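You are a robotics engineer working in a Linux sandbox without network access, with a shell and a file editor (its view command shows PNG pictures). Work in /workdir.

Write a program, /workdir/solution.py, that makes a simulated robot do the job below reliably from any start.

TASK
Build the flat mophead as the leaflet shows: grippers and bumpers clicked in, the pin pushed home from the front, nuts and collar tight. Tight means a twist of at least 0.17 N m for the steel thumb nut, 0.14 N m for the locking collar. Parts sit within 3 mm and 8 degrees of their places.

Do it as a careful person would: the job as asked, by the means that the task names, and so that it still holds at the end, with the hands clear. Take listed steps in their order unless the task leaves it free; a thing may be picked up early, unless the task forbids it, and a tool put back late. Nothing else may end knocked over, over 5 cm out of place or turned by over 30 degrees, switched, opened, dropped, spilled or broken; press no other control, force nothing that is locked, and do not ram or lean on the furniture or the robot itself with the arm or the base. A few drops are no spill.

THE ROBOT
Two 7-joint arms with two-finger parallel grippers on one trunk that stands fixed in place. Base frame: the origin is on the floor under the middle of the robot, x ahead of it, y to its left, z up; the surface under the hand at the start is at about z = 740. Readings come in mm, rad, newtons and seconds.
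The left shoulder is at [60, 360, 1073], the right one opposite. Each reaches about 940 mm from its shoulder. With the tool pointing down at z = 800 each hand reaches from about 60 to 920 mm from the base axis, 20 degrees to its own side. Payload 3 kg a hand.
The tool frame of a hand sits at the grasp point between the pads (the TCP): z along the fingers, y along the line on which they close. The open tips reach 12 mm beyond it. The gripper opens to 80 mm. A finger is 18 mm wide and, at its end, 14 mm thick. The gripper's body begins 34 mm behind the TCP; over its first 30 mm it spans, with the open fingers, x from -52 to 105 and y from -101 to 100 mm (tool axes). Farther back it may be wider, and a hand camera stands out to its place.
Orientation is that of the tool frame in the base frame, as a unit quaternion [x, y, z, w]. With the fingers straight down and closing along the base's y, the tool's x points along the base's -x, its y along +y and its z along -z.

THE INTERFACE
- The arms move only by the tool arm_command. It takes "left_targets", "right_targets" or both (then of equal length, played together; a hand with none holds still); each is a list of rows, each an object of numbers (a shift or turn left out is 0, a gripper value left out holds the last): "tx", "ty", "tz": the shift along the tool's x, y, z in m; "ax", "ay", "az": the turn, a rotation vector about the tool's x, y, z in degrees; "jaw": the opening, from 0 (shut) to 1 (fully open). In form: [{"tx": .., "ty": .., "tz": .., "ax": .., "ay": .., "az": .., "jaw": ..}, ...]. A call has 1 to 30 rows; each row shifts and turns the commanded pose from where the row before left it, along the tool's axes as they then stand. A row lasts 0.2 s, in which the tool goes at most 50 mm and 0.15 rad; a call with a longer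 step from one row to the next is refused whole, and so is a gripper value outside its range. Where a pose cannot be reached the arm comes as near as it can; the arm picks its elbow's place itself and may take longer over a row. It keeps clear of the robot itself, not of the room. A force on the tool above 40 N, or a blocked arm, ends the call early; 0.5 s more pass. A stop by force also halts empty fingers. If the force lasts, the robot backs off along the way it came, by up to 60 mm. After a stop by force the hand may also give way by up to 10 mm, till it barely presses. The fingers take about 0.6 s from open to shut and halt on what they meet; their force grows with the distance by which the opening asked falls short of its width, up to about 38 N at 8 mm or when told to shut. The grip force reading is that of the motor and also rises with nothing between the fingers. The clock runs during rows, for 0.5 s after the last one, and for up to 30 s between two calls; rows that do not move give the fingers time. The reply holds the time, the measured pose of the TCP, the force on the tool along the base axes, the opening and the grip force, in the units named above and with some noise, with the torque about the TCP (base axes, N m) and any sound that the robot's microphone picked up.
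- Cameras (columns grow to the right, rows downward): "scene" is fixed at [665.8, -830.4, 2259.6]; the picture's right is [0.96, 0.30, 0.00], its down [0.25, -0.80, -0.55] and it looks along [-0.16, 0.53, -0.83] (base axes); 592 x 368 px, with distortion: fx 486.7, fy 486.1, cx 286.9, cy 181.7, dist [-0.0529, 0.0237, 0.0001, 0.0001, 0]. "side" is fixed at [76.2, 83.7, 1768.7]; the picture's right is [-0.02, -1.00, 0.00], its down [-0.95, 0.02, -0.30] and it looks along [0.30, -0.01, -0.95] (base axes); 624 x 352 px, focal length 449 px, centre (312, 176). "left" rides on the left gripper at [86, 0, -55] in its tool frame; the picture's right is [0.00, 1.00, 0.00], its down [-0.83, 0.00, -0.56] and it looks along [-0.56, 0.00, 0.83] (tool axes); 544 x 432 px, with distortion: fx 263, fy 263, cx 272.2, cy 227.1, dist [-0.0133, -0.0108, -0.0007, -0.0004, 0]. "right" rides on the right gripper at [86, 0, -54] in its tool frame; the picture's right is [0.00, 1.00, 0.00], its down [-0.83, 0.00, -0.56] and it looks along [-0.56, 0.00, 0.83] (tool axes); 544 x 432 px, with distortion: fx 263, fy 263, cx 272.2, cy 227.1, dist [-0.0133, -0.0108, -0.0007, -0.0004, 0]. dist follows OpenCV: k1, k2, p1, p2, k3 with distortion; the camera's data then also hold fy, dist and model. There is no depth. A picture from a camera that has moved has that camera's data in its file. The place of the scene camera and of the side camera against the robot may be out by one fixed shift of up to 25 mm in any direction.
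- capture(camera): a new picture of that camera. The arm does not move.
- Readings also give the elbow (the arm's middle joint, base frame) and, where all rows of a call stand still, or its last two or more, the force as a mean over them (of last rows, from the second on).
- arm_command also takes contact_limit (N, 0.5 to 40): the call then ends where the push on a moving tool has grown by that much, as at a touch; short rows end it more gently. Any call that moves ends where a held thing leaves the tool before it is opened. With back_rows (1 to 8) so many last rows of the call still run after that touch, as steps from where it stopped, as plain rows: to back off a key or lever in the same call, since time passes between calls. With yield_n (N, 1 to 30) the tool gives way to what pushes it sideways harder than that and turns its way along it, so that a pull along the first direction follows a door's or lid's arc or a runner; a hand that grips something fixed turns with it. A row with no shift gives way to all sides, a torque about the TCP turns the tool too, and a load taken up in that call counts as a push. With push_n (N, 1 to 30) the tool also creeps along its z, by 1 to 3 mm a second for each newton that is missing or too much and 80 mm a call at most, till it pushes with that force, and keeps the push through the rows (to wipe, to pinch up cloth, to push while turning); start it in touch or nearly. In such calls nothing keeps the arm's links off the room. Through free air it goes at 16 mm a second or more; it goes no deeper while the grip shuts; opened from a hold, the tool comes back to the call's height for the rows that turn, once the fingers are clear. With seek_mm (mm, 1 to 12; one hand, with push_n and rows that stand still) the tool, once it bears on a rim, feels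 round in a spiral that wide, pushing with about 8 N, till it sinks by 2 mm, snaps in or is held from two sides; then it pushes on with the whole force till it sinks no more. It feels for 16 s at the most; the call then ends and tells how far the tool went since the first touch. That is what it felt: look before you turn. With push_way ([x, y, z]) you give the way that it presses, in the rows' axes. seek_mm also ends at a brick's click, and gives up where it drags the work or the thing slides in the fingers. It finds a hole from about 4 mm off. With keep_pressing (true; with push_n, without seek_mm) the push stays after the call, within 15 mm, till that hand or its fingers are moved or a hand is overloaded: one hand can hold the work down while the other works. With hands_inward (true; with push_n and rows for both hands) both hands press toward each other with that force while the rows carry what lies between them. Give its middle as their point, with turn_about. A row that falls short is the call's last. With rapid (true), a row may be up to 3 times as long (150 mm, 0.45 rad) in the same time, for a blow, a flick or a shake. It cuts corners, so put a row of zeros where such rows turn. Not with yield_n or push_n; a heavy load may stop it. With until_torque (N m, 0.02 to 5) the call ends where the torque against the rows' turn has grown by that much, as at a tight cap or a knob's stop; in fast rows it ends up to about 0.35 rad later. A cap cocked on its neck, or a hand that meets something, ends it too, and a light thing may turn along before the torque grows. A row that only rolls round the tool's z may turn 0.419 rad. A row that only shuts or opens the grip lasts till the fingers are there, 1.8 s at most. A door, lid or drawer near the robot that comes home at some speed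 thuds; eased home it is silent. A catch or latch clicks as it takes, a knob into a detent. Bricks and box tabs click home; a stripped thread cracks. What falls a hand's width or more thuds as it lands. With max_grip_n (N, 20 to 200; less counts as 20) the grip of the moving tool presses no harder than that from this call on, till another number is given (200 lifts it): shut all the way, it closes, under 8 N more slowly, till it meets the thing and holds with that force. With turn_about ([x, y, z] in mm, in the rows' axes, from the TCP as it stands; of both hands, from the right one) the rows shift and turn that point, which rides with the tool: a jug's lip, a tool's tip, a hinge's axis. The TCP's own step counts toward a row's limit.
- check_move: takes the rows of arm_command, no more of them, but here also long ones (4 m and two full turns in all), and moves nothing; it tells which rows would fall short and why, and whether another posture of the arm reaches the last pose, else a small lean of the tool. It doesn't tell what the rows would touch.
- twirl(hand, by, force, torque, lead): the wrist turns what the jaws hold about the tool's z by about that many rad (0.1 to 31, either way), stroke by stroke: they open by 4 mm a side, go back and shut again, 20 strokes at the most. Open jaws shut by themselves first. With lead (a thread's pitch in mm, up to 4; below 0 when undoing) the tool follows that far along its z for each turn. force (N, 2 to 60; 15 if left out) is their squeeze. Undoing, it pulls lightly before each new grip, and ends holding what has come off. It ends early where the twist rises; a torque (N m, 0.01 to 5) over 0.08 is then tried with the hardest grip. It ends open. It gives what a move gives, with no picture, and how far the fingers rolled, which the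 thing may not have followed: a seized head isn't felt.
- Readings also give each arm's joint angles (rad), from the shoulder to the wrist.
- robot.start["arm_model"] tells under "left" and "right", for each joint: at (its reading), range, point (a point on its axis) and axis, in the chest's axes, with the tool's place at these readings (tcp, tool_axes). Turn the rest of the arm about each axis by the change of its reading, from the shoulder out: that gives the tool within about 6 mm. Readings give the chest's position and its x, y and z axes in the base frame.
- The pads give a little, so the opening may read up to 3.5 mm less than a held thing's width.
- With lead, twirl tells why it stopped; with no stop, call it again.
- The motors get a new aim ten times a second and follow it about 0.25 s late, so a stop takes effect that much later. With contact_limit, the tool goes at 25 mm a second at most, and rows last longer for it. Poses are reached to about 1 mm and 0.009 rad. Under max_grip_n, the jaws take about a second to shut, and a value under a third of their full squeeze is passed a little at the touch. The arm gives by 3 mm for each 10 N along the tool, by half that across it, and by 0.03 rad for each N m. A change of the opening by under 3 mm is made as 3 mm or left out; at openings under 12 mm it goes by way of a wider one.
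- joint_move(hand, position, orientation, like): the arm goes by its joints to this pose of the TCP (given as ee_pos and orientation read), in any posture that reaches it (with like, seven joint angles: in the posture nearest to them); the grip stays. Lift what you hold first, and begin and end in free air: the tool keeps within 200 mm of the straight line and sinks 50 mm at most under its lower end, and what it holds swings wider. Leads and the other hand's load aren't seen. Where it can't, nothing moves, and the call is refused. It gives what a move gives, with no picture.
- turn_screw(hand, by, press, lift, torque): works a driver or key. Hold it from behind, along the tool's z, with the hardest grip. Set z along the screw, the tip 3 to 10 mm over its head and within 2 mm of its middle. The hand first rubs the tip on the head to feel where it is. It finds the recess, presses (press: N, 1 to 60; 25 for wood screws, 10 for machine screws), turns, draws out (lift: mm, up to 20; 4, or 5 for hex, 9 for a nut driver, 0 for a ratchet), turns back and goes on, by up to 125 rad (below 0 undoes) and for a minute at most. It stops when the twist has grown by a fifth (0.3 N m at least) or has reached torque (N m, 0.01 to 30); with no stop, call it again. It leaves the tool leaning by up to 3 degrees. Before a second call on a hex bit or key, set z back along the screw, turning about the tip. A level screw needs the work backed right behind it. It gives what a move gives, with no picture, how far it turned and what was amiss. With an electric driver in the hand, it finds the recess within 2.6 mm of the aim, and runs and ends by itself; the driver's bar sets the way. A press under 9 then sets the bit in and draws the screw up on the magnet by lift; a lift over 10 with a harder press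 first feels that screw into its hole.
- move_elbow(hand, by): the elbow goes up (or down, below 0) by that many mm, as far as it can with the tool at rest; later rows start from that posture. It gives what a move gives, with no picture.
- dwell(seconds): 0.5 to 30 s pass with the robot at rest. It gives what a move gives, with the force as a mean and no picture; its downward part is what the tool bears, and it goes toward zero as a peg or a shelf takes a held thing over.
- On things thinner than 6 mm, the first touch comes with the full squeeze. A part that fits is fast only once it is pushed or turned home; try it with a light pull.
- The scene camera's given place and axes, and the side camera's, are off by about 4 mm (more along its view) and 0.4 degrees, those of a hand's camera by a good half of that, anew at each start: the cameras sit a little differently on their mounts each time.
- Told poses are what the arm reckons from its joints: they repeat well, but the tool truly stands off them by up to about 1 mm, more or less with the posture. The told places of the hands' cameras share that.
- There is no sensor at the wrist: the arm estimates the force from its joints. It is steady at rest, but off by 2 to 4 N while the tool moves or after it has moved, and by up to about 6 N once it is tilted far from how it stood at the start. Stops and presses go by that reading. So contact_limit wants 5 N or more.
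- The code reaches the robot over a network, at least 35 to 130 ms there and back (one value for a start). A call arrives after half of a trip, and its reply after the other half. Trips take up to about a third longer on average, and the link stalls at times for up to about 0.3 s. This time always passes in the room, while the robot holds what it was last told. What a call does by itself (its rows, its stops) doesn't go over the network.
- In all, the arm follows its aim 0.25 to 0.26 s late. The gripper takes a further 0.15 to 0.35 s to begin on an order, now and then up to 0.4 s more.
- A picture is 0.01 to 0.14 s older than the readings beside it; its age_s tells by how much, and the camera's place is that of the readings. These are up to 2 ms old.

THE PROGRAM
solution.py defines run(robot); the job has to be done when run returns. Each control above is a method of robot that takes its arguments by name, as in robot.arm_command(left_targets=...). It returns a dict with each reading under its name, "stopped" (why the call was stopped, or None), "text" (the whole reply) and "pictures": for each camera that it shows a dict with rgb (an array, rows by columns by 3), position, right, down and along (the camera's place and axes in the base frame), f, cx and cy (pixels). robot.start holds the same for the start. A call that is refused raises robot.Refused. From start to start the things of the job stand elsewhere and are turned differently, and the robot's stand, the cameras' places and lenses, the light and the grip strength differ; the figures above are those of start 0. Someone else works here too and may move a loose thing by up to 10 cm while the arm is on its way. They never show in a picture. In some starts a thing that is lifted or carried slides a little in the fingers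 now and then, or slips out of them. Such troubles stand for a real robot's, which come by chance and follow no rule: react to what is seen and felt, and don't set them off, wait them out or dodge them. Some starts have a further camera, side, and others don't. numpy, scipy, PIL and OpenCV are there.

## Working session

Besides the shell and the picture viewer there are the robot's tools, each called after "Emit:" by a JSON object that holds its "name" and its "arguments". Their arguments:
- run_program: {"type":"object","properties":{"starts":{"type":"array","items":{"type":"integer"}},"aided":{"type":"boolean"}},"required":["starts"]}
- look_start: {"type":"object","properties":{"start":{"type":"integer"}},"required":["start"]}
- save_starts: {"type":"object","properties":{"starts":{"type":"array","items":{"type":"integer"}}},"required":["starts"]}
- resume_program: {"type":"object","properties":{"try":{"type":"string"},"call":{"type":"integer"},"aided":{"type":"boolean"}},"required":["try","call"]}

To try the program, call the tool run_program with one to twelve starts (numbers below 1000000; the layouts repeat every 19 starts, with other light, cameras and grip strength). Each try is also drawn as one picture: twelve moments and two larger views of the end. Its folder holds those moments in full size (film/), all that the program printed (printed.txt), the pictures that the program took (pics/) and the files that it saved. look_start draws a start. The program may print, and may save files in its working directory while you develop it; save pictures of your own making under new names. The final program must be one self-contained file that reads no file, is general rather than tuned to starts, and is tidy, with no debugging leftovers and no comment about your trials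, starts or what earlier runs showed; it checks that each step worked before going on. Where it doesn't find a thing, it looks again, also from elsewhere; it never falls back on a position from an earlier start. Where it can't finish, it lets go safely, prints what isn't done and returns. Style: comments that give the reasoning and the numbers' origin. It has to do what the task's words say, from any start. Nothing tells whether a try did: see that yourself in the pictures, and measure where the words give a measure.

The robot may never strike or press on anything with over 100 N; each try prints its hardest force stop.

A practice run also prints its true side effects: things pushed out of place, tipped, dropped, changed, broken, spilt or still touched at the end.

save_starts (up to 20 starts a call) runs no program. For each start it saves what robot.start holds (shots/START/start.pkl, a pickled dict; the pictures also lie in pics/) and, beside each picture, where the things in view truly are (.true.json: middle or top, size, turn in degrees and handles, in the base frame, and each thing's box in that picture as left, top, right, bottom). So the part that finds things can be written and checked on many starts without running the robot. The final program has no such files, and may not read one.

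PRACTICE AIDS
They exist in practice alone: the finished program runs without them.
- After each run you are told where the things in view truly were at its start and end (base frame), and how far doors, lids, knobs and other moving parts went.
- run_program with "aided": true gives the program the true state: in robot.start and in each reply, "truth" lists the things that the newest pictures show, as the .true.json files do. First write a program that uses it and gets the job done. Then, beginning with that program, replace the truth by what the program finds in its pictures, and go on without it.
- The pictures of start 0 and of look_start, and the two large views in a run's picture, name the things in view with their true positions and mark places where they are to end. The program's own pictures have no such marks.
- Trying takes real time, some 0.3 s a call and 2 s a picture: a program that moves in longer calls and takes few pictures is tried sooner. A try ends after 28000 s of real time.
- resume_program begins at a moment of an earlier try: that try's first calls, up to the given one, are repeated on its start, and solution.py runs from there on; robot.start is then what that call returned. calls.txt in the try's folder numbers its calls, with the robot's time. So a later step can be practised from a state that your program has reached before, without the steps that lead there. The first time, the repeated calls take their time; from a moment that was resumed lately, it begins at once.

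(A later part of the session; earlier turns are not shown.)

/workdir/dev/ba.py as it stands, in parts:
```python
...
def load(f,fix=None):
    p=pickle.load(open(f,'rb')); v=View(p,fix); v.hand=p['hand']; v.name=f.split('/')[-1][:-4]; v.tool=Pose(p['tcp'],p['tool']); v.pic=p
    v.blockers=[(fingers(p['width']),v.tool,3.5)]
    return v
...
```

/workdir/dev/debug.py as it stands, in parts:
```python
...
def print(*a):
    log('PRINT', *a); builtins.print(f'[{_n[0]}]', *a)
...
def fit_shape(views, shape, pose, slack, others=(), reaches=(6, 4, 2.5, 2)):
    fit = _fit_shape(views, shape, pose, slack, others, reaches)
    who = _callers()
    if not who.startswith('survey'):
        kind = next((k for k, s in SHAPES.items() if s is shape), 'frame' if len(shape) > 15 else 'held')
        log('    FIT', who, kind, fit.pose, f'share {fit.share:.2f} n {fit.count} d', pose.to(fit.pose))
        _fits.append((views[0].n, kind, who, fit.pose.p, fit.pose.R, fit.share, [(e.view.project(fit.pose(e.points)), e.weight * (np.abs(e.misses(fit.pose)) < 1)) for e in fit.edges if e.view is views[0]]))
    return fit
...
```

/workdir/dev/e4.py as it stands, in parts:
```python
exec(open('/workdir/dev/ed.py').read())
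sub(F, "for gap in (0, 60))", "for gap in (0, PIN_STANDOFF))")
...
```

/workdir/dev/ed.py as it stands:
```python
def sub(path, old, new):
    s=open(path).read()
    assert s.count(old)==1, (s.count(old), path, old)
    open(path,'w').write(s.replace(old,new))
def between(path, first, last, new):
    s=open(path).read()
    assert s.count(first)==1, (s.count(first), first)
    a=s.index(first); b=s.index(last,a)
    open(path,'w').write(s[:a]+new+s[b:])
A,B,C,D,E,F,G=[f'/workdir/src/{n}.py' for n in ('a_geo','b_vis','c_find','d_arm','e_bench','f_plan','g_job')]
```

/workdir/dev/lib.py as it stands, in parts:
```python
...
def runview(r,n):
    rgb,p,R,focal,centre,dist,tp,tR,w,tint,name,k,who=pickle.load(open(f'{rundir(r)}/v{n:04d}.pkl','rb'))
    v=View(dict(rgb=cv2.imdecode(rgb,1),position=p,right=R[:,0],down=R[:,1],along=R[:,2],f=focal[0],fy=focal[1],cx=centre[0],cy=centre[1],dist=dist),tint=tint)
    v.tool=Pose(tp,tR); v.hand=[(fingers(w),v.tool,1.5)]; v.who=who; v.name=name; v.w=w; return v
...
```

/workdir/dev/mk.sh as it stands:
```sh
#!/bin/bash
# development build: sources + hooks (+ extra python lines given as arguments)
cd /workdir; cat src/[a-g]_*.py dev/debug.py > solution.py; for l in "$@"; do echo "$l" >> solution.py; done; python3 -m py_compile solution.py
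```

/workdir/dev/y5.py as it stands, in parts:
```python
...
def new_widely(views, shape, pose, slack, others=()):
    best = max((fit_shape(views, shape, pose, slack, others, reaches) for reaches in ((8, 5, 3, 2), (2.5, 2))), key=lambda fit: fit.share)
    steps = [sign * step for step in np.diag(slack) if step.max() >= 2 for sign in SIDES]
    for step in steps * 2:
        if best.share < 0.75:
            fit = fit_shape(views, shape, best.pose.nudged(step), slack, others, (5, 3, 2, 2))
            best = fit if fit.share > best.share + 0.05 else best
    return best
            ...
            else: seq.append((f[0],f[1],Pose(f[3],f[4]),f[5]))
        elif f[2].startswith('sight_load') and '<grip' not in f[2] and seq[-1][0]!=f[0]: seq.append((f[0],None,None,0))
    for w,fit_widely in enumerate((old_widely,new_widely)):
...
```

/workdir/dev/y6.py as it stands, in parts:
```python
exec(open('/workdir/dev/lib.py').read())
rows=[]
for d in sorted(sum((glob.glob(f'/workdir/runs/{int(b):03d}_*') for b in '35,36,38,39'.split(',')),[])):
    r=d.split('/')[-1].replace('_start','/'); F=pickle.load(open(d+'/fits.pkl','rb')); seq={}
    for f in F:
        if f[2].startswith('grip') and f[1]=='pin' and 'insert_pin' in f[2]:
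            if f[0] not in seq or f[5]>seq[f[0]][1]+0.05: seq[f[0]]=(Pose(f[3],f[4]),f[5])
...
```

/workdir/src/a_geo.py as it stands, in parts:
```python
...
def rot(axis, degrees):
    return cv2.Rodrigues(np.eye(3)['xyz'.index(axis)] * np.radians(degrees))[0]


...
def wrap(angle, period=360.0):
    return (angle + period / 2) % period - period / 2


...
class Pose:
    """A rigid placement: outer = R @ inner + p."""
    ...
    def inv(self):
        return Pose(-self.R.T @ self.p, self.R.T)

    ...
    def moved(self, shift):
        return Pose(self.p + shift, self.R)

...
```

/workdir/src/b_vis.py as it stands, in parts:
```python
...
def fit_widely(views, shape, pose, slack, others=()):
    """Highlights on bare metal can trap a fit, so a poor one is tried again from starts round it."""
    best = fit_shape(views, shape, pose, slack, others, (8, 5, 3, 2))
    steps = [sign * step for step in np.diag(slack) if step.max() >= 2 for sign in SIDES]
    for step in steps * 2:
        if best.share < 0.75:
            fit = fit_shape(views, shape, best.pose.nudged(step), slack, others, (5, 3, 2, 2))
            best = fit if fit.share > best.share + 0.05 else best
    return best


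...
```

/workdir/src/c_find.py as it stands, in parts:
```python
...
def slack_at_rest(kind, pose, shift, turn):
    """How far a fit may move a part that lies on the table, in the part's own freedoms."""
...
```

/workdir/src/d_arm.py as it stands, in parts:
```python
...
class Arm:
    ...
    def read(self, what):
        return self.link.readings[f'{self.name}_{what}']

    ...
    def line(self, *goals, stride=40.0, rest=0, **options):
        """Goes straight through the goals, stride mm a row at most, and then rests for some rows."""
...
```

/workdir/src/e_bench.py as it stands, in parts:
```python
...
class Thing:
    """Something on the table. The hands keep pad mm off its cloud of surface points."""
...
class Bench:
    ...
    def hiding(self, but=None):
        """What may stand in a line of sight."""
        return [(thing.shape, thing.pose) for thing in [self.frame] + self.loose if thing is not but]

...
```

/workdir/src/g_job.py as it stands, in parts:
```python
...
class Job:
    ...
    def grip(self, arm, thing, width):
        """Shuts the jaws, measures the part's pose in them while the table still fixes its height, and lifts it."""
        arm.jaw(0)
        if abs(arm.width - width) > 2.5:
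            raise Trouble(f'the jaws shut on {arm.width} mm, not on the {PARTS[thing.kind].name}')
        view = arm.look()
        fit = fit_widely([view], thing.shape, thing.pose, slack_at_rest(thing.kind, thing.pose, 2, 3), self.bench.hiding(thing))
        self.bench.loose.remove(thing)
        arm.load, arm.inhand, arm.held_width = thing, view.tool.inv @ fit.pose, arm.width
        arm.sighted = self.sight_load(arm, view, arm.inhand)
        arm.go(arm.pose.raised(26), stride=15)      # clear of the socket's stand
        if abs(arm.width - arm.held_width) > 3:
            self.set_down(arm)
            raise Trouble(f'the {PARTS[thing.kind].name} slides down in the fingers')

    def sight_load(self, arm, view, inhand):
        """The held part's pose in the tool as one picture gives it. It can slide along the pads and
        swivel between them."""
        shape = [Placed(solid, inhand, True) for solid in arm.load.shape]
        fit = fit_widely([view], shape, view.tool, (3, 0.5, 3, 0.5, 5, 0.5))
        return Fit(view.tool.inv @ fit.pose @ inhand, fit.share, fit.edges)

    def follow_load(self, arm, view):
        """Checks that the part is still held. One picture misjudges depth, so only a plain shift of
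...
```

```bash
cd /workdir && cat > dev/e5.py <<'E'
exec(open('/workdir/dev/ed.py').read())
sub(B, """    best = fit_shape(views, shape, pose, slack, others, (8, 5, 3, 2))
    steps""", """    best = max((fit_shape(views, shape, pose, slack, others, reaches) for reaches in ((8, 5, 3, 2), (2.5, 2))), key=lambda fit: fit.share)
    steps""")
sub(G, """        fit = fit_widely([view], thing.shape, thing.pose, slack_at_rest(thing.kind, thing.pose, 2, 3), self.bench.hiding(thing))
        self.bench.loose.remove(thing)
        arm.load, arm.inhand, arm.held_width = thing, view.tool.inv @ fit.pose, arm.width
""", """        arm.load, arm.inhand, arm.held_width = thing, self.measure_grip(view, thing), arm.width
        self.bench.loose.remove(thing)
""")
sub(G, """    def sight_load(self""", '''    def measure_grip(self, view, thing):
        """The pose in the tool's axes of a part that has been gripped, and thereby drawn to the jaws' middle."""
        pose, slack = thing.pose, slack_at_rest(thing.kind, thing.pose, 2, 3)
        if thing.kind == 'pin':
            # The highlight along its shaft passes for an edge, so the fit is held to the jaws' line.
            pose, slack = Pose(pose.p, rot('z', wrap(view.tool.yaw - pose.yaw, 180)) @ pose.R), (2, 0.1, 1.5, 0, 4, 0.7)
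        pose = pose.moved(-view.tool.inv(pose.p)[1] * view.tool.R[:, 1])
        return view.tool.inv @ fit_widely([view], thing.shape, pose, slack, self.bench.hiding(thing)).pose

    def sight_load(self''')
sub(G, "(3, 0.5, 3, 0.5, 5, 0.5))", "(3, 0.15, 3, 0.5, 5, 0.5))")
E
python3 dev/e5.py; cat > dev/y7.py <<'E'
exec(open('/workdir/dev/lib.py').read())
import types
job=Job.__new__(Job); job.bench=types.SimpleNamespace(hiding=lambda t:[])
rows=[]; ims=[]
for d in sorted(sum((glob.glob(f'/workdir/runs/{int(b):03d}_*') for b in '35,36,38,39'.split(',')),[])):
    r=d.split('/')[-1].replace('_start','/'); F=pickle.load(open(d+'/fits.pkl','rb')); seq=[]; last=None
    for f in F:
        if f[1]=='pin' and f[2].startswith('refit<') and 'insert_pin' in f[2]:
            if last is None or last[0]!=f[0] or f[5]>last[2]+0.05: last=(f[0],Pose(f[3],f[4]),f[5])
        elif f[2].startswith('grip') and f[1]=='pin' and 'insert_pin' in f[2]:
            if not seq or seq[-1][0]!=f[0]: seq.append((f[0],last[1]))
        elif f[2].startswith('sight_load') and 'aim<' in f[2] and 'insert_pin' in f[2] and seq[-1][0]!=f[0]: seq.append((f[0],None))
    for n,P in seq:
        v=runview(r,n)
        if P is not None:
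            t=Thing('pin',P); h=job.measure_grip(v,t)
            arm=types.SimpleNamespace(load=t,inhand=h,width=v.w,held_width=v.w); arm.sighted=job.sight_load(arm,v,h)
            rows.append((h.p[1],h((32,0,0))[1],arm.sighted.pose((32,0,0))[1],arm.sighted.share)); print('\n',r,n,np.array(rows[-1]),end=' ')
        elif arm:
            b=arm.inhand; arm.width=v.w; now=job.sight_load(arm,v,arm.sighted.pose); print(f'{now.share:.2f}/{now.pose((32,0,0))[1]:.1f}',end=' ')
            try: job.follow_load(arm,v)
            except Trouble as t: print('TROUBLE',end=' '); arm=None; continue
            if arm.inhand is not b: print('slide',(arm.inhand((32,0,0))-b((32,0,0))).round(1),end=' ')
print(); rows=np.array(rows); print(np.median(rows,0),np.std(rows,0))
E
python3 dev/y7.py
```

```text
 035/55 425 [-0.15 -0.45 -0.56  0.87] 0.80/0.1 0.84/-0.1 0.90/-0.2 
 035/56 429 [-0.06 -0.49 -0.68  0.74] 0.86/0.4 slide [ 0.9  1.1 -1. ] 0.91/0.5 0.94/0.6 
 035/57 396 [0.13 0.78 0.89 0.89] 
 035/57 456 [0.   0.04 0.05 0.87] 
 035/57 506 [0.18 0.8  0.86 0.86] 0.80/0.7 0.89/0.6 0.94/0.6 
 035/58 472 [ 0.09 -0.03 -0.03  0.84] 0.75/0.5 slide [-3.4  0.5  2.9] 0.88/0.6 0.92/0.8 
 035/59 443 [0.05 0.15 0.15 0.9 ] 0.88/0.1 0.82/0.0 0.95/0.0 slide [-2.8 -0.1  2.2] 0.84/0.3 slide [-1.3  0.2 -0.4] 0.94/0.3 
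 035/60 433 [ 0.04 -0.02  0.01  0.72] 0.79/-0.0 0.87/-0.0 0.92/-0.1 
 035/61 400 [0.03 0.42 0.74 0.69] 0.81/-0.4 slide [ 1.  -1.1 -1.2] 0.91/-0.5 0.94/-0.6 
 035/62 416 [-0.2  -1.17 -1.27  0.94] 0.85/-1.2 0.88/-1.1 0.89/-1.1 
 035/63 413 [-0.08 -0.36 -0.44  0.78] 0.92/-0.6 0.86/-0.6 0.90/-0.5 
 035/64 481 [-0.14 -0.54 -0.61  0.73] 0.76/0.6 slide [ 0.4  1.2 -0.4] 0.89/0.7 0.94/0.7 
 035/65 490 [-0.09 -0.49 -0.65  0.74] 0.80/-0.7 0.91/-0.6 0.92/-0.6 
 035/66 481 [-0.02 -0.32 -0.35  0.74] 0.82/-0.4 0.91/-0.3 0.93/-0.3 
 036/109 488 [ 0.01 -0.37 -0.4   0.9 ] 0.90/-0.1 0.94/-0.1 0.97/-0.1 
 036/114 403 [ 0.03  0.01 -1.65  0.81] 0.79/-1.0 0.86/-1.0 0.90/-1.1 
 036/67 497 [0.08 0.29 0.44 0.84] 0.80/1.0 0.76/0.8 slide [-1.6  0.4  2.1] 0.85/0.9 
 036/68 413 [0.12 0.64 0.76 0.7 ] 0.92/-1.1 slide [-1.6 -1.9  1.6] 0.96/-1.2 0.95/-1.2 
 036/69 406 [-0.1  -0.9  -0.99  0.88] 0.91/-1.1 0.91/-1.0 0.97/-1.0 
 036/70 453 [-0.19 -1.22 -1.31  0.91] 0.78/-1.2 0.85/-1.1 0.89/-1.1 
 036/71 489 [-0.05 -0.36 -0.39  0.94] 0.96/-0.4 0.96/-0.3 0.93/-0.3 
 036/72 451 [-0.03 -0.36 -0.41  0.75] 0.93/-0.5 0.89/-0.3 0.93/-0.4 
 036/73 424 [-0.09 -0.4  -0.77  0.77] 0.89/-0.9 0.88/-0.8 0.90/-0.8 
 036/76 423 [-0.13 -0.77 -0.91  0.91] 0.81/-0.5 0.80/-0.4 0.83/-0.6 
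 036/90 471 [-0.07 -0.7  -0.9   0.74] 0.89/0.0 slide [ 1.3  0.9 -1.2] 0.89/0.2 0.93/0.2 
 036/95 402 [0.14 1.   1.11 0.88] 0.88/0.9 0.88/0.8 0.93/0.8 
 038/115 428 [0.05 0.45 0.56 0.56] 0.97/-0.9 slide [ 0.4 -1.4 -0.5] 0.91/-0.9 0.95/-0.9 
 038/116 400 [0.04 0.33 0.46 0.59] 0.82/-0.7 slide [-0.3 -1.2  0.2] 0.90/-0.7 0.95/-0.7 
 038/117 468 [-0.04 -0.85 -1.05  0.75] 0.85/-0.1 slide [ 1.6  1.  -1.5] 0.89/0.0 0.95/0.0 
 038/118 463 [-0.03  0.18  0.21  0.88] 0.85/0.9 0.86/0.7 0.90/0.6 0.91/1.0 0.94/0.9 
 038/119 404 [0.18 1.13 1.42 0.84] 0.84/1.3 0.86/1.1 0.84/1.0 
 038/120 402 [0.   0.36 0.49 0.66] 0.85/-0.7 slide [-0.2 -1.2  0.3] 0.87/-0.7 0.94/-0.6 
 038/121 423 [-0.02  0.28 -0.58  0.77] 0.91/0.0 0.89/0.0 0.92/0.1 
 038/122 445 [-0.02 -0.29 -0.32  0.78] 0.83/0.5 0.91/0.4 0.94/0.3 
 038/123 419 [0.13 0.65 0.8  0.93] 0.91/0.6 0.96/0.6 0.96/0.6 
 038/124 429 [0.06 0.29 0.3  0.85] 0.90/0.1 0.89/0.2 0.93/0.2 
 038/128 482 [-0.12 -0.96 -1.03  0.86] 0.93/-1.0 0.92/-0.9 0.91/-1.0 
 038/147 484 [-0.09 -0.87 -0.96  0.89] 0.91/-0.9 0.93/-0.8 0.93/-0.8 
 039/118 122 [0.04 0.29 0.32 0.83] 0.92/0.2 
 039/118 180 [0.08 0.17 0.24 0.89] 0.88/0.9 0.90/0.9 0.92/0.9 
[-0.01 -0.03 -0.33  0.84] [0.1  0.59 0.74 0.09]
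```

```bash
cd /workdir && for d in runs/03[568]_*; do printf "%s " ${d#runs/}; grep -E "insert_pin" $d/log.txt | grep -E "seek_mm|contact_limit': 6\}" | grep -v "push_pin\|hold_frame" | sed -E "s/.*seek_mm.*/S/; s/.*contact_limit': 6.*/f/" | tr -d '\n'; printf " %s; " $(grep -c "PRINT slide pin" $d/log.txt); done
```

```text
035_start55 f 0; 035_start56 f 1; 035_start57 f 0; 035_start58 f 1; 035_start59 fSfS 1; 035_start60 f 0; 035_start61 f 0; 035_start62 f 0; 035_start63 f 1; 035_start64 f 1; 035_start65 f 1; 035_start66 f 0; 036_start109 f 0; 036_start114 f 0; 036_start67 f 2; 036_start68 fS 2; 036_start69 f 0; 036_start70 f 1; 036_start71 f 0; 036_start72 f 0; 036_start73 f 0; 036_start76 f 0; 036_start90 f 0; 036_start95 fS 1; 038_start115 f 0; 038_start116 f 0; 038_start117 f 1; 038_start118 ffS 1; 038_start119 f 0; 038_start120 f 1; 038_start121 f 1; 038_start122 f 0; 038_start123 f 0; 038_start124 f 0; 038_start128 f 0; 038_start147 f 0; 
```

```bash
cd /workdir && dev/mk.sh
```

```text
(no output)
```

Emit:
{"name": "run_program", "arguments": {"starts": [125,126,127,129,130,131,132,133,134,135,136,137]}}

```text
start 125: the program ran to its end; ended at 1096 s after 485 calls; force stops 0; side effects: none; picture: runs/040_start125/film.png
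truly, at the start (base frame, mm): bare mop frame middle [500.0, 8.0, 766.0], turned -86.0 degrees; saddle clamp middle [613.0, 186.0, 748.0], turned 28.0 degrees; saddle clamp middle [605.0, 82.0, 748.0], turned -60.0 degrees; swivel fork middle [552.0, 406.0, 762.0], turned 141.0 degrees; pole socket middle [658.0, -37.0, 788.0], turned -1.0 degrees; pivot pin middle [388.0, -49.0, 747.0], turned 113.0 degrees; cloth gripper middle [377.0, 309.0, 747.0], turned 91.0 degrees; cloth gripper middle [393.0, 174.0, 747.0], turned 121.0 degrees; cloth gripper middle [456.0, 340.0, 747.0], turned 116.0 degrees; cloth gripper middle [454.0, 268.0, 747.0], turned 112.0 degrees; end bumper middle [600.0, 313.0, 748.0], turned -91.0 degrees; steel thumb nut middle [400.0, -122.0, 747.0], turned 97.0 degrees; end bumper middle [625.0, -303.0, 748.0], turned -105.0 degrees; steel thumb nut middle [416.0, -343.0, 747.0], turned 142.0 degrees; locking collar middle [654.0, -103.0, 751.0], turned 97.0 degrees; pin rest middle [392.0, 10.0, 747.0], turned -90.0 degrees
truly, at the end (base frame, mm): bare mop frame middle [498.0, 9.0, 766.0], turned -86.0 degrees; saddle clamp middle [502.0, -42.0, 766.0], turned -85.0 degrees; saddle clamp middle [495.0, 60.0, 766.0], turned 94.0 degrees; swivel fork middle [498.0, 9.0, 772.0], turned 94.0 degrees; pole socket middle [498.0, 9.0, 816.0], turned -86.0 degrees; pivot pin middle [491.0, 8.0, 784.0], turned -88.0 degrees; cloth gripper middle [483.0, -116.0, 758.0], turned 20.0 degrees; cloth gripper middle [531.0, -113.0, 758.0], turned 64.0 degrees; cloth gripper middle [465.0, 131.0, 758.0], turned 105.0 degrees; cloth gripper middle [513.0, 134.0, 758.0], turned 130.0 degrees; end bumper middle [485.0, 185.0, 758.0], turned -86.0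 degrees; steel thumb nut middle [502.0, -55.0, 781.0], turned 98.0 degrees; end bumper middle [510.0, -167.0, 758.0], turned -87.0 degrees; steel thumb nut middle [493.0, 73.0, 781.0], turned 172.0 degrees; locking collar middle [498.0, 9.0, 857.0], turned 27.0 degrees; socket stand middle [520.0, -280.0, 751.0], turned -90.0 degrees
[485] The mophead is built.
[485] cpu 45 pics 98

start 126: the program ran to its end; ended at 1128 s after 507 calls; force stops 1, the hardest at 40 N; side effects: none; picture: runs/040_start126/film.png
truly, at the start (base frame, mm): bare mop frame middle [522.0, -10.0, 766.0], turned -91.0 degrees; saddle clamp middle [465.0, 411.0, 748.0], turned -77.0 degrees; saddle clamp middle [354.0, 135.0, 748.0], turned 90.0 degrees; swivel fork middle [414.0, 125.0, 762.0], turned -112.0 degrees; pole socket middle [334.0, -74.0, 788.0], turned -136.0 degrees; pivot pin middle [403.0, -10.0, 751.0], turned -88.0 degrees; cloth gripper middle [370.0, 208.0, 747.0], turned 110.0 degrees; cloth gripper middle [394.0, 276.0, 747.0], turned 51.0 degrees; cloth gripper middle [625.0, 251.0, 747.0], turned 82.0 degrees; cloth gripper middle [517.0, 325.0, 747.0], turned 96.0 degrees; end bumper middle [680.0, 326.0, 748.0], turned 3.0 degrees; steel thumb nut middle [336.0, -171.0, 747.0], turned 88.0 degrees; end bumper middle [697.0, -272.0, 748.0], turned -97.0 degrees; steel thumb nut middle [461.0, -345.0, 747.0], turned 22.0 degrees; locking collar middle [626.0, -66.0, 751.0], turned 104.0 degrees; socket stand middle [520.0, -280.0, 751.0], turned -90.0 degrees
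truly, at the end (base frame, mm): bare mop frame middle [507.0, -12.0, 766.0], turned -90.0 degrees; saddle clamp middle [508.0, -64.0, 766.0], turned -90.0 degrees; saddle clamp middle [507.0, 38.0, 766.0], turned 90.0 degrees; swivel fork middle [507.0, -12.0, 772.0], turned -90.0 degrees; pole socket middle [507.0, -12.0, 816.0], turned -90.0 degrees; pivot pin middle [500.0, -12.0, 784.0], turned -90.0 degrees; cloth gripper middle [484.0, -137.0, 758.0], turned 51.0 degrees; cloth gripper middle [532.0, -136.0, 758.0], turned -23.0 degrees; cloth gripper middle [483.0, 111.0, 758.0], turned 67.0 degrees; cloth gripper middle [531.0, 112.0, 758.0], turned 97.0 degrees; end bumper middle [507.0, 164.0, 758.0], turned 90.0 degrees; steel thumb nut middle [507.0, 52.0, 781.0], turned -171.0 degrees; end bumper middle [508.0, -188.0, 758.0], turned -90.0 degrees; steel thumb nut middle [507.0, -76.0, 781.0], turned 49.0 degrees; locking collar middle [507.0, -12.0, 857.0], turned -14.0 degrees; socket stand middle [520.0, -280.0, 751.0], turned -90.0 degrees
[167] slide bumper [-0.32 -0.03  0.24] [-0.26  2.85  0.42]
[507] The mophead is built.
[507] cpu 43 pics 100

start 127: the program ran to its end; ended at 1052 s after 490 calls; force stops 0; side effects: none; picture: runs/040_start127/film.png
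truly, at the start (base frame, mm): bare mop frame middle [599.0, -12.0, 766.0], turned -94.0 degrees; saddle clamp middle [479.0, 151.0, 748.0], turned 82.0 degrees; saddle clamp middle [652.0, -389.0, 748.0], turned -151.0 degrees; swivel fork middle [714.0, 72.0, 762.0], turned 112.0 degrees; pole socket middle [475.0, -314.0, 788.0], turned 11.0 degrees; pivot pin middle [506.0, -44.0, 747.0], turned -6.0 degrees; cloth gripper middle [546.0, 386.0, 747.0], turned 81.0 degrees; cloth gripper middle [577.0, 217.0, 747.0], turned 70.0 degrees; cloth gripper middle [473.0, 321.0, 747.0], turned 123.0 degrees; cloth gripper middle [602.0, 343.0, 747.0], turned 98.0 degrees; end bumper middle [699.0, 290.0, 748.0], turned -125.0 degrees; steel thumb nut middle [503.0, -142.0, 747.0], turned -110.0 degrees; end bumper middle [798.0, -262.0, 748.0], turned -74.0 degrees; steel thumb nut middle [545.0, -342.0, 747.0], turned 113.0 degrees; locking collar middle [702.0, -100.0, 751.0], turned 52.0 degrees; socket stand middle [620.0, -280.0, 751.0], turned -90.0 degrees
truly, at the end (base frame, mm): bare mop frame middle [600.0, -9.0, 766.0], turned -93.0 degrees; saddle clamp middle [603.0, 43.0, 766.0], turned 87.0 degrees; saddle clamp middle [598.0, -59.0, 766.0], turned -93.0 degrees; swivel fork middle [601.0, -9.0, 772.0], turned 87.0 degrees; pole socket middle [601.0, -8.0, 816.0], turned 87.0 degrees; pivot pin middle [594.0, -8.0, 784.0], turned -93.0 degrees; cloth gripper middle [570.0, -131.0, 758.0], turned 76.0 degrees; cloth gripper middle [631.0, 114.0, 758.0], turned 80.0 degrees; cloth gripper middle [617.0, -134.0, 758.0], turned 123.0 degrees; cloth gripper middle [583.0, 117.0, 758.0], turned 96.0 degrees; end bumper middle [610.0, 167.0, 758.0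], turned -93.0 degrees; steel thumb nut middle [597.0, -72.0, 781.0], turned -69.0 degrees; end bumper middle [591.0, -184.0, 758.0], turned -93.0 degrees; steel thumb nut middle [604.0, 55.0, 781.0], turned 63.0 degrees; locking collar middle [601.0, -8.0, 857.0], turned 79.0 degrees; socket stand middle [620.0, -280.0, 751.0], turned -90.0 degrees
[490] The mophead is built.
[490] cpu 37 pics 98

start 129: the program ran to its end; ended at 1093 s after 502 calls; force stops 0; side effects: none; picture: runs/040_start129/film.png
truly, at the start (base frame, mm): bare mop frame middle [649.0, 88.0, 766.0], turned -95.0 degrees; saddle clamp middle [726.0, 422.0, 748.0], turned -155.0 degrees; saddle clamp middle [579.0, -151.0, 748.0], turned -9.0 degrees; swivel fork middle [516.0, -24.0, 762.0], turned -60.0 degrees; pole socket middle [811.0, -142.0, 788.0], turned -15.0 degrees; pivot pin middle [511.0, 131.0, 751.0], turned -124.0 degrees; cloth gripper middle [705.0, 326.0, 747.0], turned -88.0 degrees; cloth gripper middle [520.0, 335.0, 747.0], turned 15.0 degrees; cloth gripper middle [615.0, 383.0, 747.0], turned 101.0 degrees; cloth gripper middle [749.0, 260.0, 747.0], turned 79.0 degrees; end bumper middle [802.0, 347.0, 748.0], turned -72.0 degrees; steel thumb nut middle [682.0, -144.0, 747.0], turned 55.0 degrees; end bumper middle [759.0, -265.0, 748.0], turned -96.0 degrees; steel thumb nut middle [553.0, -282.0, 747.0], turned -2.0 degrees; locking collar middle [754.0, -55.0, 751.0], turned 55.0 degrees; pin rest middle [510.0, 131.0, 747.0], turned -124.0 degrees
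truly, at the end (base frame, mm): bare mop frame middle [653.0, 88.0, 766.0], turned -97.0 degrees; saddle clamp middle [646.0, 36.0, 766.0], turned -97.0 degrees; saddle clamp middle [659.0, 140.0, 766.0], turned 83.0 degrees; swivel fork middle [653.0, 88.0, 772.0], turned -97.0 degrees; pole socket middle [653.0, 88.0, 816.0], turned 83.0 degrees; pivot pin middle [645.0, 89.0, 784.0], turned -97.0 degrees; cloth gripper middle [614.0, -32.0, 758.0], turned -95.0 degrees; cloth gripper middle [643.0, 214.0, 758.0], turned 7.0 degrees; cloth gripper middle [691.0, 208.0, 758.0], turned 94.0 degrees; cloth gripper middle [662.0, -38.0, 758.0], turned 66.0 degrees; end bumper middle [673.0, 263.0, 758.0], turned -96.0 degrees; steel thumb nut middle [645.0, 24.0, 781.0], turned 63.0 degrees; end bumper middle [632.0, -87.0, 758.0], turned -97.0 degrees; steel thumb nut middle [660.0, 152.0, 781.0], turned 3.0 degrees; locking collar middle [653.0, 88.0, 857.0], turned 64.0 degrees; pin rest middle [510.0, 131.0, 747.0], turned -124.0 degrees
[502] The mophead is built.
[502] cpu 42 pics 99

start 130: the program ran to its end; ended at 1093 s after 518 calls; force stops 0; side effects: none; picture: runs/040_start130/film.png
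truly, at the start (base frame, mm): bare mop frame middle [624.0, 92.0, 766.0], turned -80.0 degrees; saddle clamp middle [793.0, 446.0, 748.0], turned 168.0 degrees; saddle clamp middle [480.0, -81.0, 748.0], turned 22.0 degrees; swivel fork middle [755.0, 150.0, 762.0], turned 76.0 degrees; pole socket middle [720.0, -343.0, 788.0], turned -102.0 degrees; pivot pin middle [477.0, 71.0, 748.0], turned -45.0 degrees; cloth gripper middle [477.0, 311.0, 747.0], turned 73.0 degrees; cloth gripper middle [466.0, 230.0, 747.0], turned 91.0 degrees; cloth gripper middle [529.0, 400.0, 747.0], turned 103.0 degrees; cloth gripper middle [607.0, 360.0, 747.0], turned 117.0 degrees; end bumper middle [697.0, 360.0, 748.0], turned -83.0 degrees; steel thumb nut middle [548.0, -224.0, 747.0], turned 75.0 degrees; end bumper middle [743.0, -222.0, 748.0], turned -47.0 degrees; steel thumb nut middle [568.0, -341.0, 747.0], turned 38.0 degrees; locking collar middle [758.0, -1.0, 751.0], turned 84.0 degrees; socket stand middle [620.0, -230.0, 751.0], turned -90.0 degrees
truly, at the end (base frame, mm): bare mop frame middle [622.0, 90.0, 766.0], turned -80.0 degrees; saddle clamp middle [613.0, 142.0, 766.0], turned 100.0 degrees; saddle clamp middle [631.0, 39.0, 766.0], turned -80.0 degrees; swivel fork middle [622.0, 90.0, 772.0], turned 100.0 degrees; pole socket middle [622.0, 91.0, 816.0], turned -80.0 degrees; pivot pin middle [615.0, 89.0, 784.0], turned -80.0 degrees; cloth gripper middle [667.0, -28.0, 758.0], turned 93.0 degrees; cloth gripper middle [624.0, 217.0, 758.0], turned 115.0 degrees; cloth gripper middle [577.0, 208.0, 758.0], turned 112.0 degrees; cloth gripper middle [620.0, -36.0, 758.0], turned 111.0 degrees; end bumper middle [591.0, 264.0, 758.0], turned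 -80.0 degrees; steel thumb nut middle [611.0, 153.0, 781.0], turned 97.0 degrees; end bumper middle [653.0, -83.0, 758.0], turned -80.0 degrees; steel thumb nut middle [633.0, 27.0, 781.0], turned 73.0 degrees; locking collar middle [622.0, 91.0, 857.0], turned 34.0 degrees; socket stand middle [620.0, -230.0, 751.0], turned -90.0 degrees
[297] Trouble in fitting thumb nut 2: the thumb nut is not where it was.
[518] The mophead is built.
[518] cpu 43 pics 108

start 131: the program ran to its end; ended at 1054 s after 509 calls; force stops 0; side effects: none; picture: runs/040_start131/film.png
truly, at the start (base frame, mm): bare mop frame middle [645.0, 10.0, 766.0], turned 91.0 degrees; saddle clamp middle [531.0, -124.0, 748.0], turned 86.0 degrees; saddle clamp middle [796.0, -1.0, 748.0], turned 72.0 degrees; swivel fork middle [816.0, 177.0, 762.0], turned 103.0 degrees; pole socket middle [501.0, -206.0, 788.0], turned 89.0 degrees; pivot pin middle [510.0, -9.0, 751.0], turned -98.0 degrees; cloth gripper middle [505.0, 218.0, 747.0], turned 55.0 degrees; cloth gripper middle [566.0, 331.0, 747.0], turned -117.0 degrees; cloth gripper middle [681.0, 334.0, 747.0], turned 4.0 degrees; cloth gripper middle [741.0, 236.0, 747.0], turned 61.0 degrees; end bumper middle [799.0, 303.0, 748.0], turned 113.0 degrees; steel thumb nut middle [593.0, -225.0, 747.0], turned 53.0 degrees; end bumper middle [781.0, -291.0, 748.0], turned -113.0 degrees; steel thumb nut middle [507.0, -306.0, 747.0], turned 95.0 degrees; locking collar middle [764.0, -79.0, 751.0], turned 72.0 degrees; socket stand middle [670.0, -280.0, 751.0], turned -90.0 degrees
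truly, at the end (base frame, mm): bare mop frame middle [648.0, 6.0, 766.0], turned 91.0 degrees; saddle clamp middle [647.0, 57.0, 766.0], turned 90.0 degrees; saddle clamp middle [649.0, -45.0, 766.0], turned -89.0 degrees; swivel fork middle [648.0, 5.0, 772.0], turned 91.0 degrees; pole socket middle [648.0, 6.0, 816.0], turned 91.0 degrees; pivot pin middle [641.0, 5.0, 784.0], turned -90.0 degrees; cloth gripper middle [622.0, 129.0, 758.0], turned 71.0 degrees; cloth gripper middle [673.0, -118.0, 758.0], turned -118.0 degrees; cloth gripper middle [670.0, 130.0, 758.0], turned 3.0 degrees; cloth gripper middle [625.0, -119.0, 758.0], turned 92.0 degrees; end bumper middle [646.0, 182.0, 758.0], turned 91.0 degrees; steel thumb nut middle [647.0, 70.0, 781.0], turned 5.0 degrees; end bumper middle [650.0, -170.0, 758.0], turned -90.0 degrees; steel thumb nut middle [648.0, -58.0, 781.0], turned 121.0 degrees; locking collar middle [648.0, 6.0, 857.0], turned 103.0 degrees; socket stand middle [670.0, -280.0, 751.0], turned -90.0 degrees
[509] The mophead is built.
[509] cpu 39 pics 102

start 132: the program ran to its end; ended at 1190 s after 575 calls; force stops 0; side effects: none; picture: runs/040_start132/film.png
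truly, at the start (base frame, mm): bare mop frame middle [658.0, 20.0, 766.0], turned -90.0 degrees; saddle clamp middle [669.0, 409.0, 748.0], turned 143.0 degrees; saddle clamp middle [803.0, -17.0, 748.0], turned 153.0 degrees; swivel fork middle [765.0, 134.0, 762.0], turned -47.0 degrees; pole socket middle [685.0, -362.0, 788.0], turned -117.0 degrees; pivot pin middle [559.0, -81.0, 747.0], turned 51.0 degrees; cloth gripper middle [524.0, 339.0, 747.0], turned -173.0 degrees; cloth gripper middle [544.0, 225.0, 747.0], turned 59.0 degrees; cloth gripper middle [699.0, 271.0, 747.0], turned 108.0 degrees; cloth gripper middle [768.0, 230.0, 747.0], turned 67.0 degrees; end bumper middle [741.0, 329.0, 748.0], turned -95.0 degrees; steel thumb nut middle [604.0, -218.0, 747.0], turned 57.0 degrees; end bumper middle [750.0, -214.0, 748.0], turned -96.0 degrees; steel thumb nut middle [548.0, -317.0, 747.0], turned 62.0 degrees; locking collar middle [804.0, -84.0, 751.0], turned -108.0 degrees; socket stand middle [670.0, -280.0, 751.0], turned -90.0 degrees
truly, at the end (base frame, mm): bare mop frame middle [660.0, 16.0, 766.0], turned -89.0 degrees; saddle clamp middle [660.0, 67.0, 766.0], turned 91.0 degrees; saddle clamp middle [661.0, -36.0, 766.0], turned -89.0 degrees; swivel fork middle [661.0, 16.0, 772.0], turned -89.0 degrees; pole socket middle [661.0, 16.0, 816.0], turned -89.0 degrees; pivot pin middle [653.0, 16.0, 784.0], turned -89.0 degrees; cloth gripper middle [634.0, 140.0, 758.0], turned -168.0 degrees; cloth gripper middle [682.0, 141.0, 758.0], turned 75.0 degrees; cloth gripper middle [687.0, -107.0, 758.0], turned 124.0 degrees; cloth gripper middle [639.0, -108.0, 758.0], turned 81.0 degrees; end bumper middle [657.0, 192.0, 758.0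], turned -89.0 degrees; steel thumb nut middle [659.0, 80.0, 781.0], turned 28.0 degrees; end bumper middle [664.0, -160.0, 758.0], turned -89.0 degrees; steel thumb nut middle [661.0, -48.0, 781.0], turned 91.0 degrees; locking collar middle [661.0, 16.0, 857.0], turned -48.0 degrees; socket stand middle [670.0, -280.0, 751.0], turned -90.0 degrees
[54] slide gripper [ 0.32 -0.02  2.86] [0.08 2.4  0.  ]
[78] slide gripper [ 0.3  -0.04  1.48] [0.08 0.34 0.01]
[152] Trouble in fitting bumper 2: the bumper has slipped from the fingers.
[235] slide clamp [-0.33 -0.05 -0.25] [-0.   -1.77  0.12]
[433] Trouble in fitting the pin: the pin has slipped from the fingers.
[575] The mophead is built.
[575] cpu 60 pics 122

start 133: the program ran to its end; ended at 1082 s after 485 calls; force stops 1, the hardest at 40 N; side effects: none; picture: runs/040_start133/film.png
truly, at the start (base frame, mm): bare mop frame middle [453.0, 61.0, 766.0], turned -91.0 degrees; saddle clamp middle [315.0, 389.0, 748.0], turned 39.0 degrees; saddle clamp middle [305.0, 249.0, 748.0], turned 17.0 degrees; swivel fork middle [318.0, 138.0, 762.0], turned -41.0 degrees; pole socket middle [361.0, -133.0, 788.0], turned 131.0 degrees; pivot pin middle [331.0, -73.0, 747.0], turned 109.0 degrees; cloth gripper middle [394.0, 444.0, 747.0], turned 74.0 degrees; cloth gripper middle [376.0, 315.0, 747.0], turned 101.0 degrees; cloth gripper middle [312.0, 329.0, 747.0], turned -178.0 degrees; cloth gripper middle [458.0, 347.0, 747.0], turned 117.0 degrees; end bumper middle [553.0, 332.0, 748.0], turned 123.0 degrees; steel thumb nut middle [402.0, -190.0, 747.0], turned 62.0 degrees; end bumper middle [586.0, -251.0, 748.0], turned -95.0 degrees; steel thumb nut middle [468.0, -308.0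, 747.0], turned -82.0 degrees; locking collar middle [545.0, -37.0, 751.0], turned 72.0 degrees; leaflet middle [743.0, 25.0, 873.0], turned -90.0 degrees
truly, at the end (base frame, mm): bare mop frame middle [456.0, 56.0, 766.0], turned -90.0 degrees; saddle clamp middle [457.0, 107.0, 766.0], turned 90.0 degrees; saddle clamp middle [456.0, 5.0, 766.0], turned -91.0 degrees; swivel fork middle [457.0, 55.0, 772.0], turned -90.0 degrees; pole socket middle [457.0, 56.0, 816.0], turned 90.0 degrees; pivot pin middle [449.0, 56.0, 784.0], turned -91.0 degrees; cloth gripper middle [433.0, 180.0, 758.0], turned 58.0 degrees; cloth gripper middle [432.0, -68.0, 758.0], turned 26.0 degrees; cloth gripper middle [480.0, -68.0, 758.0], turned 92.0 degrees; cloth gripper middle [481.0, 180.0, 758.0], turned 117.0 degrees; end bumper middle [457.0, 232.0, 758.0], turned 90.0 degrees; steel thumb nut middle [456.0, 120.0, 781.0], turned -32.0 degrees; end bumper middle [456.0, -120.0, 758.0], turned 89.0 degrees; steel thumb nut middle [456.0, -8.0, 781.0], turned -54.0 degrees; locking collar middle [457.0, 56.0, 857.0], turned -18.0 degrees; socket stand middle [470.0, -230.0, 751.0], turned -90.0 degrees
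[485] The mophead is built.
[485] cpu 46 pics 98

start 134: the program ran to its end; ended at 1325 s after 586 calls; force stops 1, the hardest at 40 N; side effects: none; picture: runs/040_start134/film.png
truly, at the start (base frame, mm): bare mop frame middle [564.0, -13.0, 766.0], turned -80.0 degrees; saddle clamp middle [403.0, 116.0, 748.0], turned -91.0 degrees; saddle clamp middle [683.0, -328.0, 748.0], turned -177.0 degrees; swivel fork middle [685.0, 156.0, 762.0], turned -111.0 degrees; pole socket middle [686.0, -14.0, 788.0], turned 33.0 degrees; pivot pin middle [412.0, 16.0, 751.0], turned -63.0 degrees; cloth gripper middle [495.0, 369.0, 747.0], turned 111.0 degrees; cloth gripper middle [485.0, 285.0, 747.0], turned 95.0 degrees; cloth gripper middle [424.0, 294.0, 747.0], turned 120.0 degrees; cloth gripper middle [591.0, 229.0, 747.0], turned 71.0 degrees; end bumper middle [666.0, 285.0, 748.0], turned 172.0 degrees; steel thumb nut middle [462.0, -249.0, 747.0], turned 126.0 degrees; end bumper middle [753.0, -246.0, 748.0], turned -2.0 degrees; steel thumb nut middle [394.0, -254.0, 747.0], turned -25.0 degrees; locking collar middle [680.0, -82.0, 751.0], turned 96.0 degrees; socket stand middle [570.0, -280.0, 751.0], turned -90.0 degrees
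truly, at the end (base frame, mm): bare mop frame middle [565.0, -16.0, 766.0], turned -80.0 degrees; saddle clamp middle [573.0, -67.0, 766.0], turned -80.0 degrees; saddle clamp middle [556.0, 35.0, 766.0], turned 100.0 degrees; swivel fork middle [565.0, -16.0, 772.0], turned -80.0 degrees; pole socket middle [565.0, -16.0, 816.0], turned -81.0 degrees; pivot pin middle [558.0, -17.0, 784.0], turned -81.0 degrees; cloth gripper middle [520.0, 102.0, 758.0], turned 121.0 degrees; cloth gripper middle [609.0, -135.0, 758.0], turned 29.0 degrees; cloth gripper middle [562.0, -142.0, 758.0], turned 68.0 degrees; cloth gripper middle [567.0, 110.0, 758.0], turned 95.0 degrees; end bumper middle [535.0, 157.0, 758.0], turned -80.0 degrees; steel thumb nut middle [575.0, -79.0, 781.0], turned 119.0 degrees; end bumper middle [594.0, -189.0, 758.0], turned -81.0 degrees; steel thumb nut middle [554.0, 47.0, 781.0], turned -3.0 degrees; locking collar middle [565.0, -16.0, 857.0], turned 149.0 degrees; socket stand middle [570.0, -280.0, 751.0], turned -90.0 degrees
[137] Trouble in fitting cloth gripper 4: the cloth gripper does not go in.
[488] slide pin [ 1.03  0.41 -0.38] [-0.8  -0.42  2.57]
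[586] The mophead is built.
[586] cpu 56 pics 114

start 135: the program ran to its end; ended at 1059 s after 494 calls; force stops 0; side effects: none; picture: runs/040_start135/film.png
truly, at the start (base frame, mm): bare mop frame middle [550.0, 40.0, 766.0], turned -95.0 degrees; saddle clamp middle [657.0, 34.0, 748.0], turned 179.0 degrees; saddle clamp middle [439.0, 187.0, 748.0], turned -173.0 degrees; swivel fork middle [732.0, 433.0, 762.0], turned 161.0 degrees; pole socket middle [504.0, -379.0, 788.0], turned 18.0 degrees; pivot pin middle [429.0, -13.0, 748.0], turned 40.0 degrees; cloth gripper middle [602.0, 413.0, 747.0], turned 100.0 degrees; cloth gripper middle [468.0, 366.0, 747.0], turned 102.0 degrees; cloth gripper middle [449.0, 312.0, 747.0], turned 65.0 degrees; cloth gripper middle [532.0, 368.0, 747.0], turned 83.0 degrees; end bumper middle [680.0, 298.0, 748.0], turned 93.0 degrees; steel thumb nut middle [478.0, -198.0, 747.0], turned 55.0 degrees; end bumper middle [679.0, -251.0, 748.0], turned -113.0 degrees; steel thumb nut middle [417.0, -291.0, 747.0], turned 124.0 degrees; locking collar middle [655.0, -75.0, 751.0], turned 88.0 degrees; leaflet middle [860.0, 66.0, 873.0], turned -89.0 degrees
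truly, at the end (base frame, mm): bare mop frame middle [550.0, 40.0, 766.0], turned -95.0 degrees; saddle clamp middle [554.0, 91.0, 766.0], turned 85.0 degrees; saddle clamp middle [545.0, -12.0, 766.0], turned -95.0 degrees; swivel fork middle [550.0, 39.0, 772.0], turned 85.0 degrees; pole socket middle [550.0, 40.0, 816.0], turned 85.0 degrees; pivot pin middle [543.0, 40.0, 784.0], turned -95.0 degrees; cloth gripper middle [536.0, 165.0, 758.0], turned 95.0 degrees; cloth gripper middle [515.0, -82.0, 758.0], turned 122.0 degrees; cloth gripper middle [563.0, -86.0, 758.0], turned 60.0 degrees; cloth gripper middle [584.0, 161.0, 758.0], turned 77.0 degrees; end bumper middle [565.0, 215.0, 758.0], turned 85.0 degrees; steel thumb nut middle [544.0, -24.0, 781.0], turned 61.0 degrees; end bumper middle [534.0, -136.0, 758.0], turned -95.0 degrees; steel thumb nut middle [555.0, 103.0, 781.0], turned 100.0 degrees; locking collar middle [550.0, 40.0, 857.0], turned 84.0 degrees; socket stand middle [570.0, -230.0, 751.0], turned -90.0 degrees
[196] slide clamp [-0.69 -0.01  3.95] [0.03 1.54 0.05]
[242] slide nut [ 0.21  0.02 -0.09] [ 0.08 -5.58 -0.  ]
[449] slide collar [-0.08  0.02  0.46] [ 0.04 -1.79  0.  ]
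[494] The mophead is built.
[494] cpu 36 pics 98

start 136: the program ran to its end; ended at 1197 s after 576 calls; force stops 0; side effects: none; picture: runs/040_start136/film.png
truly, at the start (base frame, mm): bare mop frame middle [519.0, 4.0, 766.0], turned -94.0 degrees; saddle clamp middle [660.0, 43.0, 748.0], turned 8.0 degrees; saddle clamp middle [426.0, -296.0, 748.0], turned 72.0 degrees; swivel fork middle [633.0, 207.0, 762.0], turned 26.0 degrees; pole socket middle [389.0, -149.0, 788.0], turned 42.0 degrees; pivot pin middle [403.0, 126.0, 751.0], turned -66.0 degrees; cloth gripper middle [403.0, 226.0, 747.0], turned 74.0 degrees; cloth gripper middle [397.0, 314.0, 747.0], turned 78.0 degrees; cloth gripper middle [592.0, 325.0, 747.0], turned 121.0 degrees; cloth gripper middle [469.0, 248.0, 747.0], turned 87.0 degrees; end bumper middle [644.0, 267.0, 748.0], turned -92.0 degrees; steel thumb nut middle [427.0, -215.0, 747.0], turned 110.0 degrees; end bumper middle [645.0, -206.0, 748.0], turned -45.0 degrees; steel thumb nut middle [535.0, -360.0, 747.0], turned -32.0 degrees; locking collar middle [675.0, -44.0, 751.0], turned 82.0 degrees; leaflet middle [817.0, 16.0, 873.0], turned -89.0 degrees
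truly, at the end (base frame, mm): bare mop frame middle [513.0, 0.0, 766.0], turned -92.0 degrees; saddle clamp middle [510.0, -52.0, 766.0], turned -92.0 degrees; saddle clamp middle [515.0, 51.0, 766.0], turned 87.0 degrees; swivel fork middle [513.0, 0.0, 772.0], turned -92.0 degrees; pole socket middle [513.0, 0.0, 816.0], turned 88.0 degrees; pivot pin middle [506.0, 0.0, 784.0], turned -93.0 degrees; cloth gripper middle [484.0, -123.0, 758.0], turned -4.0 degrees; cloth gripper middle [532.0, -125.0, 758.0], turned 93.0 degrees; cloth gripper middle [494.0, 125.0, 758.0], turned 119.0 degrees; cloth gripper middle [542.0, 123.0, 758.0], turned 98.0 degrees; end bumper middle [520.0, 176.0, 758.0], turned -93.0 degrees; steel thumb nut middle [516.0, 64.0, 781.0], turned -15.0 degrees; end bumper middle [505.0, -176.0, 758.0], turned 88.0 degrees; steel thumb nut middle [510.0, -64.0, 781.0], turned -10.0 degrees; locking collar middle [513.0, 0.0, 857.0], turned 20.0 degrees; socket stand middle [520.0, -280.0, 751.0], turned -90.0 degrees
[189] slide fork [0.08 0.03 2.81] [ 0.07 -0.2  -0.02]
[309] Trouble in fitting thumb nut 2: the thumb nut is not where it was.
[439] Trouble in fitting the pin: the left hand was held up: stopped in row 8 (left hand): the arm was blocked (forearm on something outside); the commanded pose is now the measured one.
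[576] The mophead is built.
[576] cpu 62 pics 122

start 137: the program ran to its end; ended at 1212 s after 533 calls; force stops 0; side effects: none; picture: runs/040_start137/film.png
truly, at the start (base frame, mm): bare mop frame middle [610.0, 23.0, 766.0], turned -89.0 degrees; saddle clamp middle [456.0, 106.0, 748.0], turned 41.0 degrees; saddle clamp middle [482.0, -134.0, 748.0], turned 78.0 degrees; swivel fork middle [746.0, 56.0, 762.0], turned -29.0 degrees; pole socket middle [583.0, -206.0, 788.0], turned 163.0 degrees; pivot pin middle [478.0, -54.0, 747.0], turned 78.0 degrees; cloth gripper middle [509.0, 205.0, 747.0], turned -133.0 degrees; cloth gripper middle [545.0, 271.0, 747.0], turned 99.0 degrees; cloth gripper middle [627.0, 359.0, 747.0], turned -82.0 degrees; cloth gripper middle [605.0, 276.0, 747.0], turned 89.0 degrees; end bumper middle [712.0, 330.0, 748.0], turned -57.0 degrees; steel thumb nut middle [491.0, -210.0, 747.0], turned 117.0 degrees; end bumper middle [726.0, -226.0, 748.0], turned -69.0 degrees; steel thumb nut middle [443.0, -264.0, 747.0], turned -156.0 degrees; locking collar middle [750.0, -105.0, 751.0], turned -65.0 degrees; socket stand middle [620.0, -280.0, 751.0], turned -90.0 degrees
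truly, at the end (base frame, mm): bare mop frame middle [609.0, 22.0, 766.0], turned -90.0 degrees; saddle clamp middle [609.0, -30.0, 766.0], turned -91.0 degrees; saddle clamp middle [610.0, 74.0, 766.0], turned 89.0 degrees; swivel fork middle [610.0, 22.0, 772.0], turned -90.0 degrees; pole socket middle [610.0, 22.0, 816.0], turned -91.0 degrees; pivot pin middle [602.0, 21.0, 784.0], turned -91.0 degrees; cloth gripper middle [586.0, 146.0, 758.0], turned -119.0 degrees; cloth gripper middle [633.0, -102.0, 758.0], turned 24.0 degrees; cloth gripper middle [634.0, 146.0, 758.0], turned -82.0 degrees; cloth gripper middle [585.0, -102.0, 758.0], turned 89.0 degrees; end bumper middle [610.0, 198.0, 758.0], turned -90.0 degrees; steel thumb nut middle [610.0, 86.0, 781.0], turned 142.0 degrees; end bumper middle [609.0, -154.0, 758.0], turned 90.0 degrees; steel thumb nut middle [609.0, -42.0, 781.0], turned -143.0 degrees; locking collar middle [610.0, 22.0, 857.0], turned -21.0 degrees; socket stand middle [620.0, -280.0, 751.0], turned -90.0 degrees
[154] slide bumper [ 0.15  0.12 -0.64] [-0.04 -1.42 -0.13]
[238] Trouble in fitting thumb nut 1: the thumb nut is not where it was.
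[533] The mophead is built.
[533] cpu 56 pics 108
```

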